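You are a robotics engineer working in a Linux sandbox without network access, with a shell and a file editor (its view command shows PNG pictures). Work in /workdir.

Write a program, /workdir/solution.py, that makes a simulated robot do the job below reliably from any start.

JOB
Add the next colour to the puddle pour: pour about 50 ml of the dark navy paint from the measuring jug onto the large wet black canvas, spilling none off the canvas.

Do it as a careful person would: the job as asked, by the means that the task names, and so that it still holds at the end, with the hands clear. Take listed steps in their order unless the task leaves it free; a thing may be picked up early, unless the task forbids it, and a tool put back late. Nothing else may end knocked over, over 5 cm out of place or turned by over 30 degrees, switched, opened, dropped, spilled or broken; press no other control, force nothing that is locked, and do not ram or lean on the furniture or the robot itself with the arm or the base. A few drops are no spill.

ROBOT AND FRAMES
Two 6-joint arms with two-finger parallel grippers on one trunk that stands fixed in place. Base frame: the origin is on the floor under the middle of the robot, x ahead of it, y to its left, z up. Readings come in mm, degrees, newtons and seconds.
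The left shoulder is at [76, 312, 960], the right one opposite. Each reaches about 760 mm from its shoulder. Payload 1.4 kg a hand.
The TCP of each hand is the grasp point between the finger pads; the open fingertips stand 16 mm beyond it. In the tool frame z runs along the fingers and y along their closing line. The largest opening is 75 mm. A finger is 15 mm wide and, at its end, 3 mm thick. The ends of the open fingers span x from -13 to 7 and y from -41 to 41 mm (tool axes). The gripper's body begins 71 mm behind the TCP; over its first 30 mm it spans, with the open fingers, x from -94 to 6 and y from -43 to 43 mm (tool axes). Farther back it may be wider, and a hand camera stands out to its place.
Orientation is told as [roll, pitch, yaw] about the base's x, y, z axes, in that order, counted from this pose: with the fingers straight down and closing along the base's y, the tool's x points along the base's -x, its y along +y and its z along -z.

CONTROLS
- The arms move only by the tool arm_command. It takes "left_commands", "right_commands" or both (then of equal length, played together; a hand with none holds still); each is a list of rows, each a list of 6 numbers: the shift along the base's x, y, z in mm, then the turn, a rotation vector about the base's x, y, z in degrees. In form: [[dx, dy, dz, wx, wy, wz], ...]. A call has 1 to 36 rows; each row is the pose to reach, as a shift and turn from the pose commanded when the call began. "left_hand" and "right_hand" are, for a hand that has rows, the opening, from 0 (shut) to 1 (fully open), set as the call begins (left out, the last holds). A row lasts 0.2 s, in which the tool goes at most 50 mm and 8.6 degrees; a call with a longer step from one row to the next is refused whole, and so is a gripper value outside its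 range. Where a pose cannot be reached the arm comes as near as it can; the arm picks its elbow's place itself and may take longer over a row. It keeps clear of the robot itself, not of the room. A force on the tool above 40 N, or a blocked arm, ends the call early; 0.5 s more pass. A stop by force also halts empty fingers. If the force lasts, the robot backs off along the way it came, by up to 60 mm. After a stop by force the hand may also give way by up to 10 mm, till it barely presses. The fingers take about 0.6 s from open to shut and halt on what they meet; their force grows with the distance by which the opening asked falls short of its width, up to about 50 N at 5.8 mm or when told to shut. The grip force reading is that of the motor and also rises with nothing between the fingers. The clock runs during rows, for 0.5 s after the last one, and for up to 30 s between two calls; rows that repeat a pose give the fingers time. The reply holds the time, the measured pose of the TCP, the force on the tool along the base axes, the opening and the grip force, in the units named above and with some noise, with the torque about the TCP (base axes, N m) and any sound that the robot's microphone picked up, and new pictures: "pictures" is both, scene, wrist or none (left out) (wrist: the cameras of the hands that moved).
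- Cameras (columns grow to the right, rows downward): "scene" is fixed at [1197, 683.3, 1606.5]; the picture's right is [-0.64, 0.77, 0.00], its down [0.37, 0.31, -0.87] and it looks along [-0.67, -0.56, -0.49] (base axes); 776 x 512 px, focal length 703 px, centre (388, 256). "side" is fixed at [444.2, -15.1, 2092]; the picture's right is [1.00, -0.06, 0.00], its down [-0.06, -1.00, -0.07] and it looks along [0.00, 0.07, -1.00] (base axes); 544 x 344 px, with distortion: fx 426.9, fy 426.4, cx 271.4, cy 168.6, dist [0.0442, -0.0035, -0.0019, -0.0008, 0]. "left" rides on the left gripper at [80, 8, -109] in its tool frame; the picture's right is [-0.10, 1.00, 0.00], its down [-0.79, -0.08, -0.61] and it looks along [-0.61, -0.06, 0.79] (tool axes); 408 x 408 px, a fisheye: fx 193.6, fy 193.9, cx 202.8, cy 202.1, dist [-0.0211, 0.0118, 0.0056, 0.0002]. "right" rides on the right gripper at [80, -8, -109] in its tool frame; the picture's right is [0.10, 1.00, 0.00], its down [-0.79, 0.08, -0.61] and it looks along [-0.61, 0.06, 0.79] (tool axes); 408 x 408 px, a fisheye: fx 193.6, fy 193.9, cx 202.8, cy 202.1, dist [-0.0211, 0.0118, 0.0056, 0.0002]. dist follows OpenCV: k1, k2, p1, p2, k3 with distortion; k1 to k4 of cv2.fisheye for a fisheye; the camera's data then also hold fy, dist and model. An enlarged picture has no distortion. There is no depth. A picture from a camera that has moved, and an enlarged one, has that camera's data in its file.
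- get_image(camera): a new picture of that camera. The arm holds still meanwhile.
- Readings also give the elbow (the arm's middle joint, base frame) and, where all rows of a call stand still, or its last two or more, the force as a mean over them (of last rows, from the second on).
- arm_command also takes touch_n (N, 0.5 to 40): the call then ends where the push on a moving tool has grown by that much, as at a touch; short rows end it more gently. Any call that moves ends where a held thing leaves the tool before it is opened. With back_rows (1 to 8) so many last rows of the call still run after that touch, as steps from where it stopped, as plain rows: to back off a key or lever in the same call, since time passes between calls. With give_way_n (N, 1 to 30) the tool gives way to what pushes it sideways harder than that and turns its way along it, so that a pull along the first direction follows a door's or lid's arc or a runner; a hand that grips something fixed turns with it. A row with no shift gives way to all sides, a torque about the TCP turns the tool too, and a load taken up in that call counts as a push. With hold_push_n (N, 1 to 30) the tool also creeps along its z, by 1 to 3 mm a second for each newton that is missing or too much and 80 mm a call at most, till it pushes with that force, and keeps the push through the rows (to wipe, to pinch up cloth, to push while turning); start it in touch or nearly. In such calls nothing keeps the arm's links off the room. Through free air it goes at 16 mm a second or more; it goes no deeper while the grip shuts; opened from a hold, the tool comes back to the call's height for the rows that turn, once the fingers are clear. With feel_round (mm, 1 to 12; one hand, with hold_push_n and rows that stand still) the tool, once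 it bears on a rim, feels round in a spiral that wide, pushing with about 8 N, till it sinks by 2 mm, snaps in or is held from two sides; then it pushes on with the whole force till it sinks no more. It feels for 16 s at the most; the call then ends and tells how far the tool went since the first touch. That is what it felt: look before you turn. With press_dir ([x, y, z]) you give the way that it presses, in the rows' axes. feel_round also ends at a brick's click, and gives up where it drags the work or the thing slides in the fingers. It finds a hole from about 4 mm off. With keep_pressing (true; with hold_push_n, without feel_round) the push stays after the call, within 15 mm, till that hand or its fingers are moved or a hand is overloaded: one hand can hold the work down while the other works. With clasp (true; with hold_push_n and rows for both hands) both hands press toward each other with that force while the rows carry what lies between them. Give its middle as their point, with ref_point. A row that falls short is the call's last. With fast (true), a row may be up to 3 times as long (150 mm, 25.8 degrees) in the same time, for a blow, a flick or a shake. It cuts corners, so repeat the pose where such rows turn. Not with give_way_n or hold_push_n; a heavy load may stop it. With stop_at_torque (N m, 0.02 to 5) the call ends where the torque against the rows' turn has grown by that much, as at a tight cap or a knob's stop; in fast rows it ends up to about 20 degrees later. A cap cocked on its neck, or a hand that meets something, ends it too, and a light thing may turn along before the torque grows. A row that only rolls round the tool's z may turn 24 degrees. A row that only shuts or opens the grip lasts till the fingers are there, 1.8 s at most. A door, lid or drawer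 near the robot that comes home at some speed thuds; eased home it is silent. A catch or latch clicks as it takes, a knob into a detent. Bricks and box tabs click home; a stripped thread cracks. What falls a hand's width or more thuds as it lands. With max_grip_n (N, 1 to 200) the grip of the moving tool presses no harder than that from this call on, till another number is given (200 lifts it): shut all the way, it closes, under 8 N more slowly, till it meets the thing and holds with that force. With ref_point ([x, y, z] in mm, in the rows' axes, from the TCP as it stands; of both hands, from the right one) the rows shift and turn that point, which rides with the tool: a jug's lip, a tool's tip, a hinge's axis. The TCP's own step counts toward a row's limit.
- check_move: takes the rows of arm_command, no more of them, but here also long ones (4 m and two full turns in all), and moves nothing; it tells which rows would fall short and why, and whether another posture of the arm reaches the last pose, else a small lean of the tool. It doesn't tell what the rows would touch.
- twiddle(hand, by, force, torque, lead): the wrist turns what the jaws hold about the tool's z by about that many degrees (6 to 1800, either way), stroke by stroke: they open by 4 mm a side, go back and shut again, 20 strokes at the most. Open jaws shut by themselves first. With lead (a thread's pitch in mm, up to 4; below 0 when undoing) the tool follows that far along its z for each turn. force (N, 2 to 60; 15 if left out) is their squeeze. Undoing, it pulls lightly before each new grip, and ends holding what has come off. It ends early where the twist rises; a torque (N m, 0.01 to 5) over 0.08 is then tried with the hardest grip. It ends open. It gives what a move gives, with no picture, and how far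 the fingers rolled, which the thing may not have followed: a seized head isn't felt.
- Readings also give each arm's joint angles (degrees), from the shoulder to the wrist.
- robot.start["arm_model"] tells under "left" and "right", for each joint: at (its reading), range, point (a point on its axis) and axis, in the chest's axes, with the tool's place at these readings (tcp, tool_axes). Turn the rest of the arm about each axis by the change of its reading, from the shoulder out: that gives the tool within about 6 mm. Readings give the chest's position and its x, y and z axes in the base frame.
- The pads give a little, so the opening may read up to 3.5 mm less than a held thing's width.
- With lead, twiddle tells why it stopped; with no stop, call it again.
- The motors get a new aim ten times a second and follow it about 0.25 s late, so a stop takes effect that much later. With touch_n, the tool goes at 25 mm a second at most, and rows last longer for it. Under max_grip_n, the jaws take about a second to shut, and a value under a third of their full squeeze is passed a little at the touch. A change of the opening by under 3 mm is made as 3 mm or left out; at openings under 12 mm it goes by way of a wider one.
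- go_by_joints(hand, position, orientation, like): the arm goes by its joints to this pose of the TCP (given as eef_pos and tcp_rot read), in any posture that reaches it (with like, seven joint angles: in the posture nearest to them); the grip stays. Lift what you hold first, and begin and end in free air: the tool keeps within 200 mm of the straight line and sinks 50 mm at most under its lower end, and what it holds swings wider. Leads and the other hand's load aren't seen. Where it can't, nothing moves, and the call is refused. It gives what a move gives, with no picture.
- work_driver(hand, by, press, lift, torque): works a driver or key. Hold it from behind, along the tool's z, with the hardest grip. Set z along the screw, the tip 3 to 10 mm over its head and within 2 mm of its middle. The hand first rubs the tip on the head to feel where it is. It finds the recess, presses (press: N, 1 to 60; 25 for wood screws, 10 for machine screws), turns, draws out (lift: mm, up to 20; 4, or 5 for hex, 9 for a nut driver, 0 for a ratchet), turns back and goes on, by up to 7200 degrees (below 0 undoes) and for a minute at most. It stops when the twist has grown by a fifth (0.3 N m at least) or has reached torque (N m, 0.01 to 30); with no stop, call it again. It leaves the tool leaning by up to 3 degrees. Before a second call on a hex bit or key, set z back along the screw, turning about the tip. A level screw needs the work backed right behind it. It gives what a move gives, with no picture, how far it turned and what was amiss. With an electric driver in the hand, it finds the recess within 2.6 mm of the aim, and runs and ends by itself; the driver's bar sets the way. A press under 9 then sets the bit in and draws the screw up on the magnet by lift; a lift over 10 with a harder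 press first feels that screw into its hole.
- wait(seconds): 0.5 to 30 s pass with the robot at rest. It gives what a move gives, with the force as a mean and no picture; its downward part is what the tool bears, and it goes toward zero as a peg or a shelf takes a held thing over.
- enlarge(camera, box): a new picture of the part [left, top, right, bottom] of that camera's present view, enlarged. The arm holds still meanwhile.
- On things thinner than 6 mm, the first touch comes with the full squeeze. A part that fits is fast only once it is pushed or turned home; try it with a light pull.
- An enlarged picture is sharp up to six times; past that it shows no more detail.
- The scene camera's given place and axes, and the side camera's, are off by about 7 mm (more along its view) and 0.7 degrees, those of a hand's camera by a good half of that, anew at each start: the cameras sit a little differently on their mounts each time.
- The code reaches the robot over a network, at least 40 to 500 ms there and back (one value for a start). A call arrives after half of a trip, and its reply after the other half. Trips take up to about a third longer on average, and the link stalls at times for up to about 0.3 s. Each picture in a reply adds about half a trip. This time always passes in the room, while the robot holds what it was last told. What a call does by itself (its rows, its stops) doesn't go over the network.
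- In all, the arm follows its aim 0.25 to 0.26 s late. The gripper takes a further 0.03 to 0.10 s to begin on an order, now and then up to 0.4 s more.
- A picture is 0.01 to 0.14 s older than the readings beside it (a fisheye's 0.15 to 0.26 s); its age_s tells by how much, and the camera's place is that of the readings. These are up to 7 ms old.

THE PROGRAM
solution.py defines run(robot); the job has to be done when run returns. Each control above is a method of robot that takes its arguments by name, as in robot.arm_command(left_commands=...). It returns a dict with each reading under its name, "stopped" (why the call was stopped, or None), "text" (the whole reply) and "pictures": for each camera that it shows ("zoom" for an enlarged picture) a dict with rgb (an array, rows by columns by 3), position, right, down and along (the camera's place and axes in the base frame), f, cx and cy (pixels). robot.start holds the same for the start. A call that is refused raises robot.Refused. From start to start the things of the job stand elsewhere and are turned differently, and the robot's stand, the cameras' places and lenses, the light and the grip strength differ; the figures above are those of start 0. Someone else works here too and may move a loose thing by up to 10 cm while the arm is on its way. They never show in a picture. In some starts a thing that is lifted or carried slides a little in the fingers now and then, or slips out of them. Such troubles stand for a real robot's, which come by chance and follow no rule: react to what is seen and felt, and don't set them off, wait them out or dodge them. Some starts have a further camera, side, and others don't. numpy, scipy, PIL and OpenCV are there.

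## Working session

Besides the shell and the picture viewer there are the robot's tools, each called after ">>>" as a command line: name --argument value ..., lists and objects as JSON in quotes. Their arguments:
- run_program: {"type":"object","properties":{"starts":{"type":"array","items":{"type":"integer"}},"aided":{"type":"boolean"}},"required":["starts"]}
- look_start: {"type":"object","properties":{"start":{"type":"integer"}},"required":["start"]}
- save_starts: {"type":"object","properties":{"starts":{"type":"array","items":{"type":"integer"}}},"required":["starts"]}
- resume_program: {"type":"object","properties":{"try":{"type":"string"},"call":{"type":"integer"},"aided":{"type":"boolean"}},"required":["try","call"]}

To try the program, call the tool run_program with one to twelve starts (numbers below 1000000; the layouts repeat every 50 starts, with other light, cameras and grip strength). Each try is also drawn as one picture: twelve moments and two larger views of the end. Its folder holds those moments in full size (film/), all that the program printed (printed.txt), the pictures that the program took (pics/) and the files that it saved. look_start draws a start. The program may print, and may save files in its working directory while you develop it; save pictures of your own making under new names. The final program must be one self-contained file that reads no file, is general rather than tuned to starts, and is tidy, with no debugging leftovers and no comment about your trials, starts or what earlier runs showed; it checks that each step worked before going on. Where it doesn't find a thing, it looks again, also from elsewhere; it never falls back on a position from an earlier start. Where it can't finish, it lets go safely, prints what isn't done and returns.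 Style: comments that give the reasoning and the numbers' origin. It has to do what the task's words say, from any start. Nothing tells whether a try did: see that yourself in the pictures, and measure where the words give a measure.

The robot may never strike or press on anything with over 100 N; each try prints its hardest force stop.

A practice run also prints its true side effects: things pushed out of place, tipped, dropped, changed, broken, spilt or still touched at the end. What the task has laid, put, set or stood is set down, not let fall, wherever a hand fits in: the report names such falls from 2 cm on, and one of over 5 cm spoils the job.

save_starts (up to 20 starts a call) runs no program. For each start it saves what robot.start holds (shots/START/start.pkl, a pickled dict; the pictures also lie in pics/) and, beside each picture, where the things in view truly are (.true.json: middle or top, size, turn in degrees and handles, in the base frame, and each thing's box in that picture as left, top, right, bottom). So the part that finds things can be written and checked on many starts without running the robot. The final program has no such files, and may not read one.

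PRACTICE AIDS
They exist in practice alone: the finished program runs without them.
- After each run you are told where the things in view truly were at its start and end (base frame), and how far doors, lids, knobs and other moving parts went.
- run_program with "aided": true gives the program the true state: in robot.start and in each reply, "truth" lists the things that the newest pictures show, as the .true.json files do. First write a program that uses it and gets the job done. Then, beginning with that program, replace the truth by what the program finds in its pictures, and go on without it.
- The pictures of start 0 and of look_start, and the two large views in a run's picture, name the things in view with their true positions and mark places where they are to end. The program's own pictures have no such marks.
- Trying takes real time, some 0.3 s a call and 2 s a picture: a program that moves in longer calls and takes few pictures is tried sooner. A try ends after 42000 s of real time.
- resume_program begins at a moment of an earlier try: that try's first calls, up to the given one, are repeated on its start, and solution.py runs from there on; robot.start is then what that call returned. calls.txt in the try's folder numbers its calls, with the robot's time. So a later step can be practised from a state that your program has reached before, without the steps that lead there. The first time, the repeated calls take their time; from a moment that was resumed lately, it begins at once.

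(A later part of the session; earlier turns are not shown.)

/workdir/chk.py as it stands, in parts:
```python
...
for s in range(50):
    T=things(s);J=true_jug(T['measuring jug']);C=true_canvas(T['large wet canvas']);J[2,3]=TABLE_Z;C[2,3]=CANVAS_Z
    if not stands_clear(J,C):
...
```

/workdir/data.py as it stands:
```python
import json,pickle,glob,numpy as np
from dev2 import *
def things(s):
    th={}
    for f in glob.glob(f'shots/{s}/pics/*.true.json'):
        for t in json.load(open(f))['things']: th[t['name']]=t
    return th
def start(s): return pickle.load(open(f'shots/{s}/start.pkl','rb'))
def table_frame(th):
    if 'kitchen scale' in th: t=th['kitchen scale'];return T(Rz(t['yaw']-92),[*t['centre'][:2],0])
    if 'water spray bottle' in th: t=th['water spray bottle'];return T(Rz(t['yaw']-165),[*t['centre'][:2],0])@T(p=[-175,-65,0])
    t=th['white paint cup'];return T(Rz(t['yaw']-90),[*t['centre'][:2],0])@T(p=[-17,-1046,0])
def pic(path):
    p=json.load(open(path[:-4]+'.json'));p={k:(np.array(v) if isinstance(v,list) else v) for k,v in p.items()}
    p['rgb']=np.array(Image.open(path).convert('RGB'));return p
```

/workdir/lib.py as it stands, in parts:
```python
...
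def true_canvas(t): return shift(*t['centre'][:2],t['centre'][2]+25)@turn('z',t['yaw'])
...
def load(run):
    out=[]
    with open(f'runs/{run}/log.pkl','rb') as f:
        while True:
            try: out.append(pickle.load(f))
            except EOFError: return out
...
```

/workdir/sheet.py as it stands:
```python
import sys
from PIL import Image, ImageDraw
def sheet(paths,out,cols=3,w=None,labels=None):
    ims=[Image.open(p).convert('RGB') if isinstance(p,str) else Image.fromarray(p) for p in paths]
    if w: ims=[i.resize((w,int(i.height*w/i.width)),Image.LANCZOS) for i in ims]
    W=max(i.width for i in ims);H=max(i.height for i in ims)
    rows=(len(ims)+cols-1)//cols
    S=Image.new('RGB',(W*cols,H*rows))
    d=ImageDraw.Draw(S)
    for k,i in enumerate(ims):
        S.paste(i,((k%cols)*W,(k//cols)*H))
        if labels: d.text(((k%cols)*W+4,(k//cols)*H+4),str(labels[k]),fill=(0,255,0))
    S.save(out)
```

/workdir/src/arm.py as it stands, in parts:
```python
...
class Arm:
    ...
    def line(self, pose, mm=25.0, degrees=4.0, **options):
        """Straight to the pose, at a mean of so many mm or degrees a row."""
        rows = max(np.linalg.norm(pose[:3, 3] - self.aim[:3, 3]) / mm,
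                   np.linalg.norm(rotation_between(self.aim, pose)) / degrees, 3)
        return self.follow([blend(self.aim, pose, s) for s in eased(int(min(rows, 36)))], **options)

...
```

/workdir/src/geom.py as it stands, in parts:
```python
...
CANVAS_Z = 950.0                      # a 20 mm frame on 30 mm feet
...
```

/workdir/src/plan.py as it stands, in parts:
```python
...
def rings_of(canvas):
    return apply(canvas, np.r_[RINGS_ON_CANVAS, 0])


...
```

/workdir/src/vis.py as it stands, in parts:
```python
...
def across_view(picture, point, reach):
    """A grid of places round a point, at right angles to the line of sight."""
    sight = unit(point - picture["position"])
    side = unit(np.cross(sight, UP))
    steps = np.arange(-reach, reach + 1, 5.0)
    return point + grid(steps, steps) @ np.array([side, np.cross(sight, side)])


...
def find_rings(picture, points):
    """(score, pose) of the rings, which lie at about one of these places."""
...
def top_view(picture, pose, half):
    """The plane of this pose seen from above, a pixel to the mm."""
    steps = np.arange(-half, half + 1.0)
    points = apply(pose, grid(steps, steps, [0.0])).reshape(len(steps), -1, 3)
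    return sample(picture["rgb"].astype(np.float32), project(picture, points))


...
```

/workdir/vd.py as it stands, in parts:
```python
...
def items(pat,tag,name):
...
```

View /workdir/v/ends034.png

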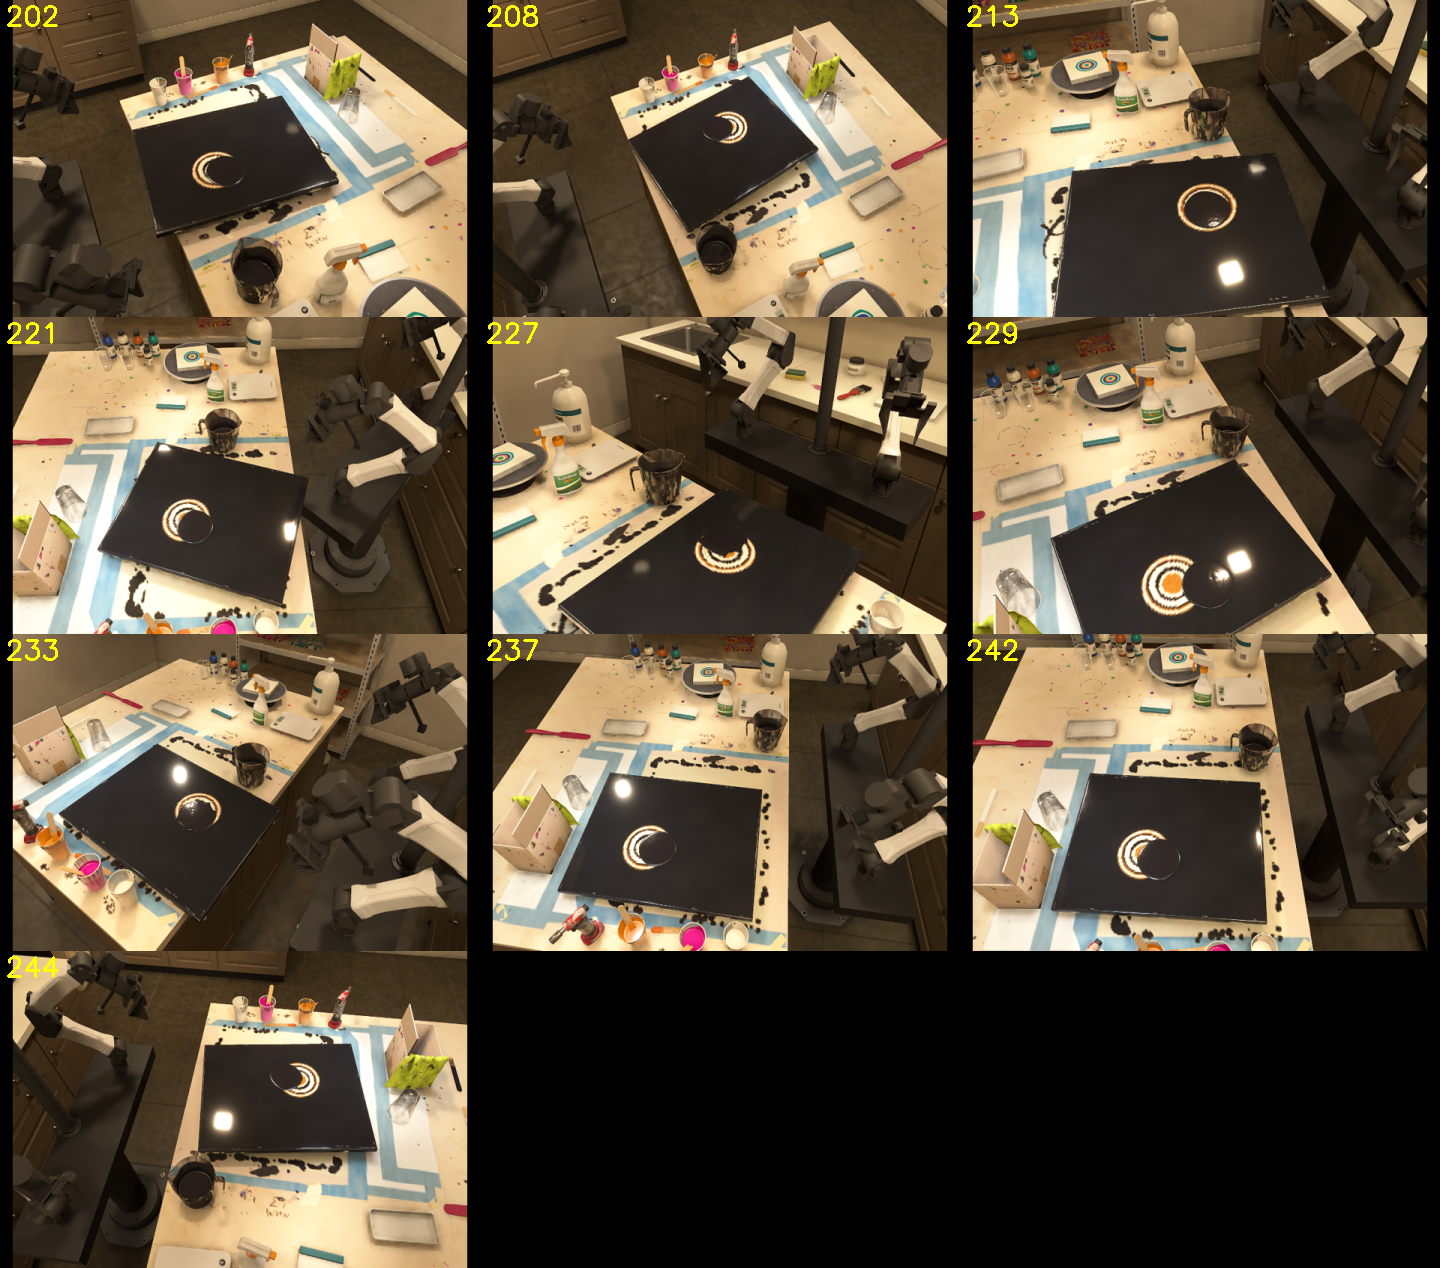

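View /workdir/runs/034_start221/film.png

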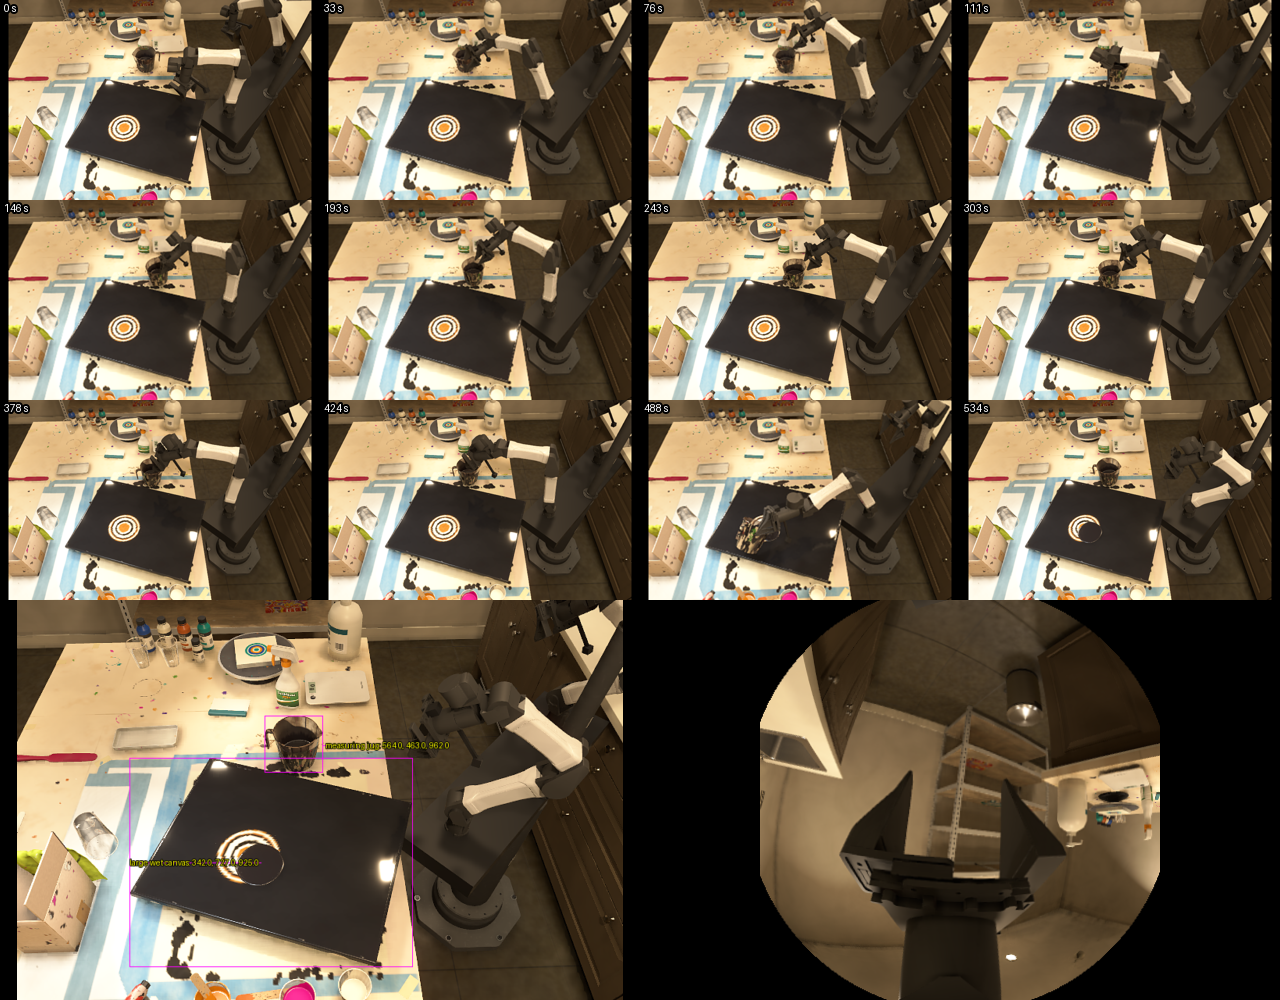

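View /workdir/runs/034_start233/film.png

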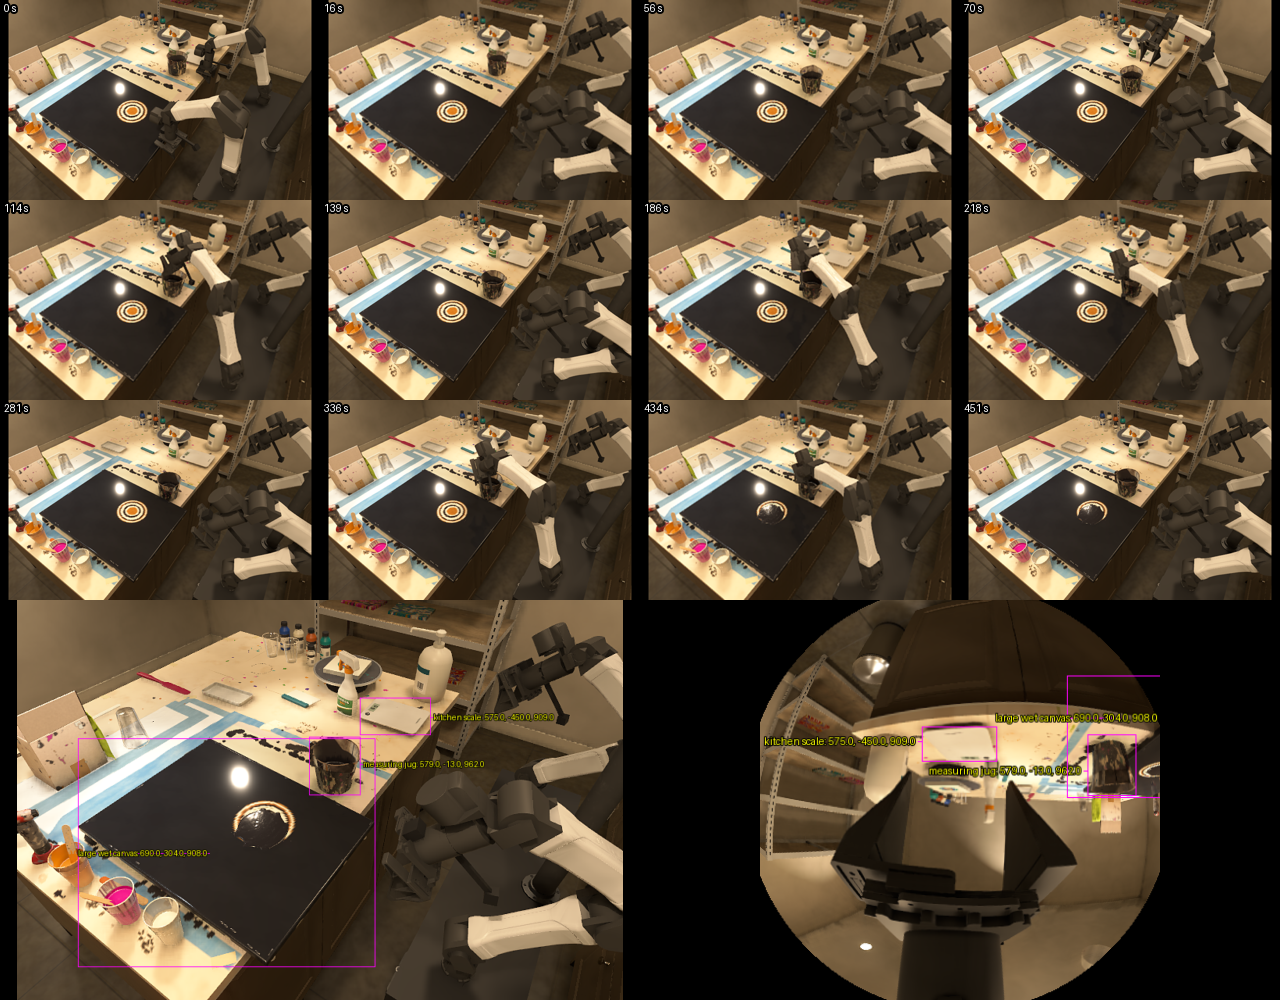

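```bash
cd /workdir && cat > fin.py <<'E'
from lib import *
ims=[]
for d in sorted(glob.glob('runs/034_*')):
    fs=sorted(glob.glob(d+'/pics/*_scene.png'))
    def P(f):
        j=json.load(open(f[:-4]+'.json'));p={k:(np.array(v) if isinstance(v,list) else v) for k,v in j.items()};p['rgb']=cv2.imread(f)[...,::-1].copy();return p
    a,b=P(fs[-2]),P(fs[-1])
    C=true_canvas(things(int(d[-3:])%50)['large wet canvas']);C[2,3]=CANVAS_Z
    sc,R=max((find_rings(P(f),across_view(a,rings_of(C),30)) for f in fs[:2]),key=lambda f:f[0])
    v=cv2.resize(top_view(b,R,160),None,fx=1.2,fy=1.2,interpolation=cv2.INTER_CUBIC)
    v=np.uint8(255*np.clip((v.clip(0)/255)**0.5*1.3-0.15,0,1))[...,::-1].copy()
    for k in range(0,321,20): cv2.line(v,(int(k*1.2),375),(int(k*1.2),384),(0,255,0),1); cv2.line(v,(0,int(k*1.2)),(9,int(k*1.2)),(0,255,0),1)
    cv2.putText(v,d[-3:],(12,25),0,0.8,(0,255,255),2);ims.append(v)
    rows=[l.split() for l in open(d+'/calls.txt') if l[0].isdigit()];t=[float(r[1]) for r in rows];s=''.join(r[3][0] for r in rows)
    import re
    for m in re.finditer(r'gge(a{5,})gee',s):
        print(d[-3:],' '.join('%.1f'%(t[i]-t[i-1]) for i in range(*m.span(1))))
ims+=[np.zeros_like(ims[0])]*2
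cv2.imwrite('v/puddles034.png',np.vstack([np.hstack(ims[i:i+4]) for i in range(0,12,4)]))
E
python fin.py
```

```text
202 2.2 2.2 2.1 2.6 2.8 1.3 2.0 3.8
208 1.8 2.3 2.1 2.7 5.0 2.6 1.9 1.1 1.3 2.1 6.0
208 1.7 2.3 2.1 2.6 6.2 2.7 1.9 1.5 1.3 2.1 6.4
221 3.2 2.2 1.9 1.0 1.7 2.4 5.0
221 2.5 2.2 2.0 2.6 6.7 2.6 1.8 0.9 1.2 2.0 4.8
221 2.0 2.2 1.9 2.6 2.8 2.6 1.8 1.0 1.2 2.0 4.1
221 2.0 2.2 1.9 2.6 2.9 2.5 1.8 1.0 1.2 2.0 4.0
221 1.9 2.2 2.0 2.6 4.2 2.6 1.8 1.0 1.4 2.0 4.8
221 2.2 2.1 2.0 2.6 1.7 1.1 2.0 3.7
221 2.1 2.2 1.9 2.6 2.8 2.6 1.8 1.0 1.2 2.0 3.6
221 2.1 2.2 2.0 2.6 6.9 6.8 2.6 1.8 1.0 1.2 2.0 4.0
229 2.2 2.3 2.1 3.4 1.3 2.1 5.6
229 2.1 2.3 1.4 2.1 2.8 6.1 2.8 1.9 1.2 1.3 2.2 4.7
229 2.0 2.3 2.1 2.8 5.2 2.7 2.0 1.1 1.3 2.2 4.7
233 1.8 2.3 2.2 2.7 4.4 2.8 1.9 1.2 1.4 2.1 6.8
233 2.1 2.3 2.2 2.7 5.4 2.8 2.0 1.1 1.4 2.1 7.2
233 1.8 2.4 2.3 2.8 1.9 1.4 2.1 6.4
233 1.8 2.3 2.2 2.7 2.1 1.4 2.1 6.6
233 1.8 2.3 1.4 2.1 2.8 6.3 6.2 2.8 1.9 1.2 1.3 2.2 5.9
233 2.1 2.4 1.3 2.2 3.1 1.4 2.1 6.2
233 1.7 2.4 2.1 2.8 4.5 2.8 1.9 1.2 1.3 2.2 6.8
237 2.2 2.4 2.1 2.7 5.2 2.7 2.0 1.1 1.3 2.1 5.8
242 2.1 2.4 2.2 2.7 8.0 2.8 2.0 1.1 1.5 2.1 6.7
244 1.6 2.3 2.0 2.7 5.7 2.7 1.8 1.1 1.7 2.1 6.1
244 2.2 2.3 2.0 2.7 7.8 7.8 2.7 2.0 1.0 1.3 2.0 7.9
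244 1.7 2.3 2.1 2.7 4.0 2.7 1.9 1.0 1.5 2.0 5.9
```

View /workdir/v/puddles034.png

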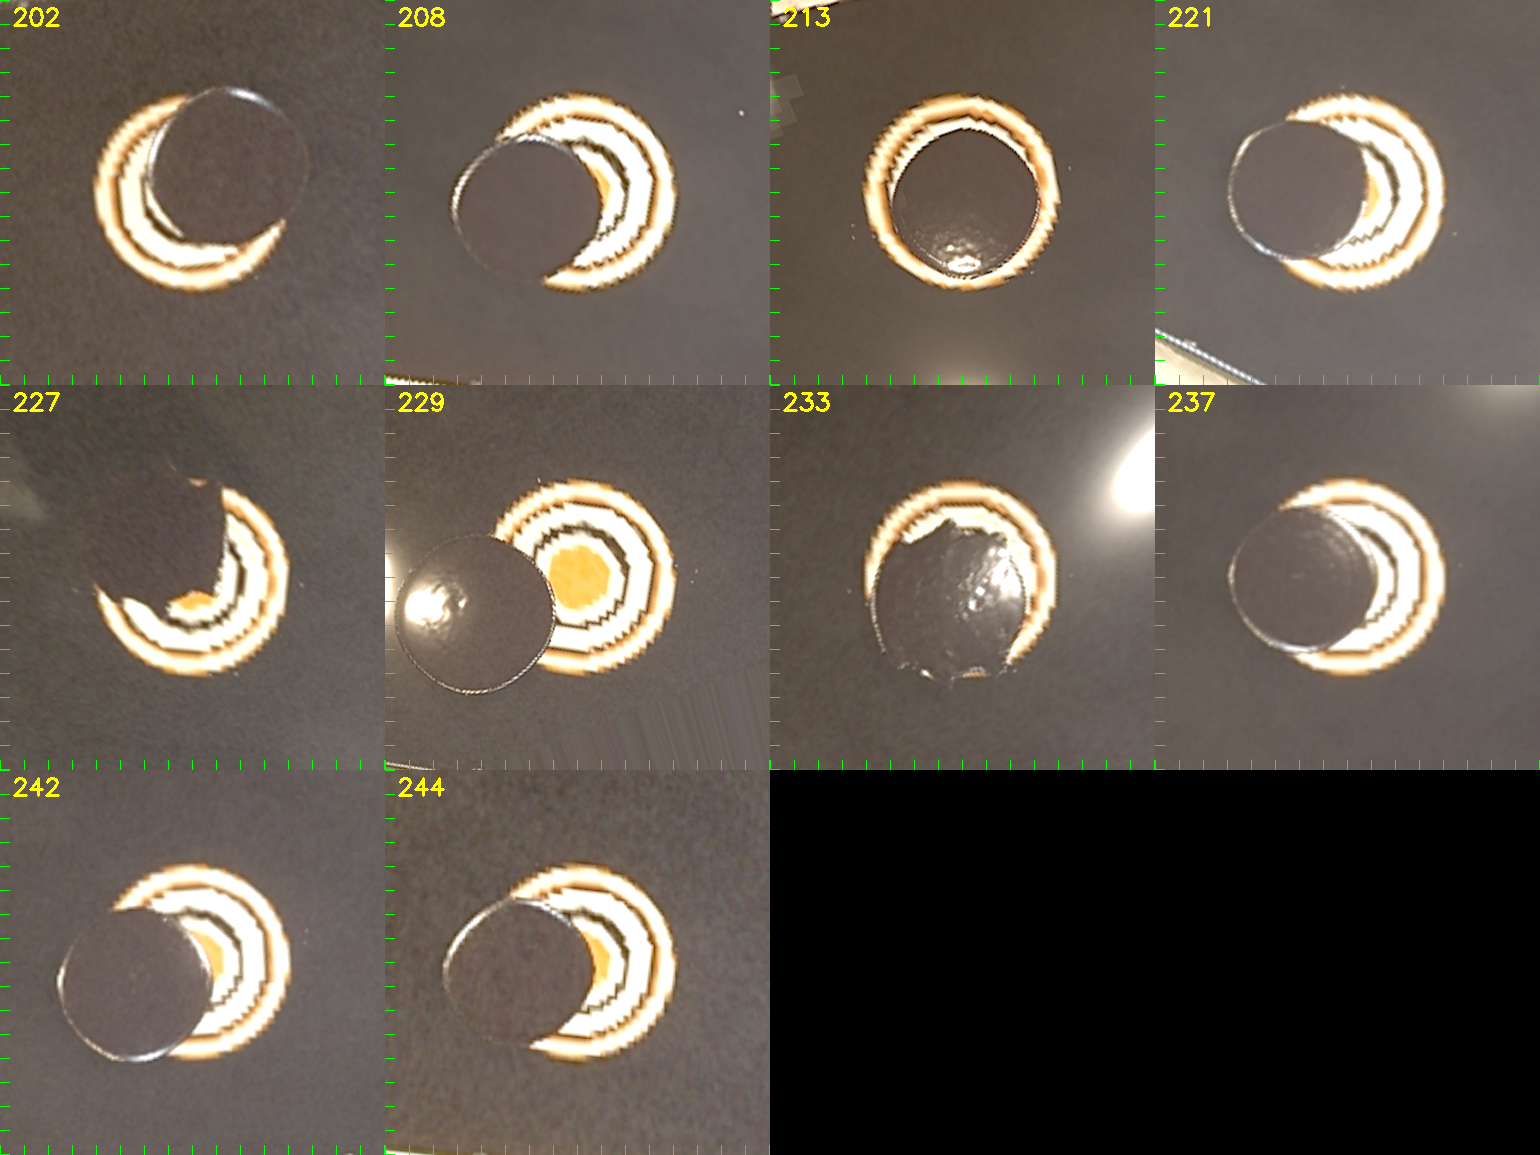

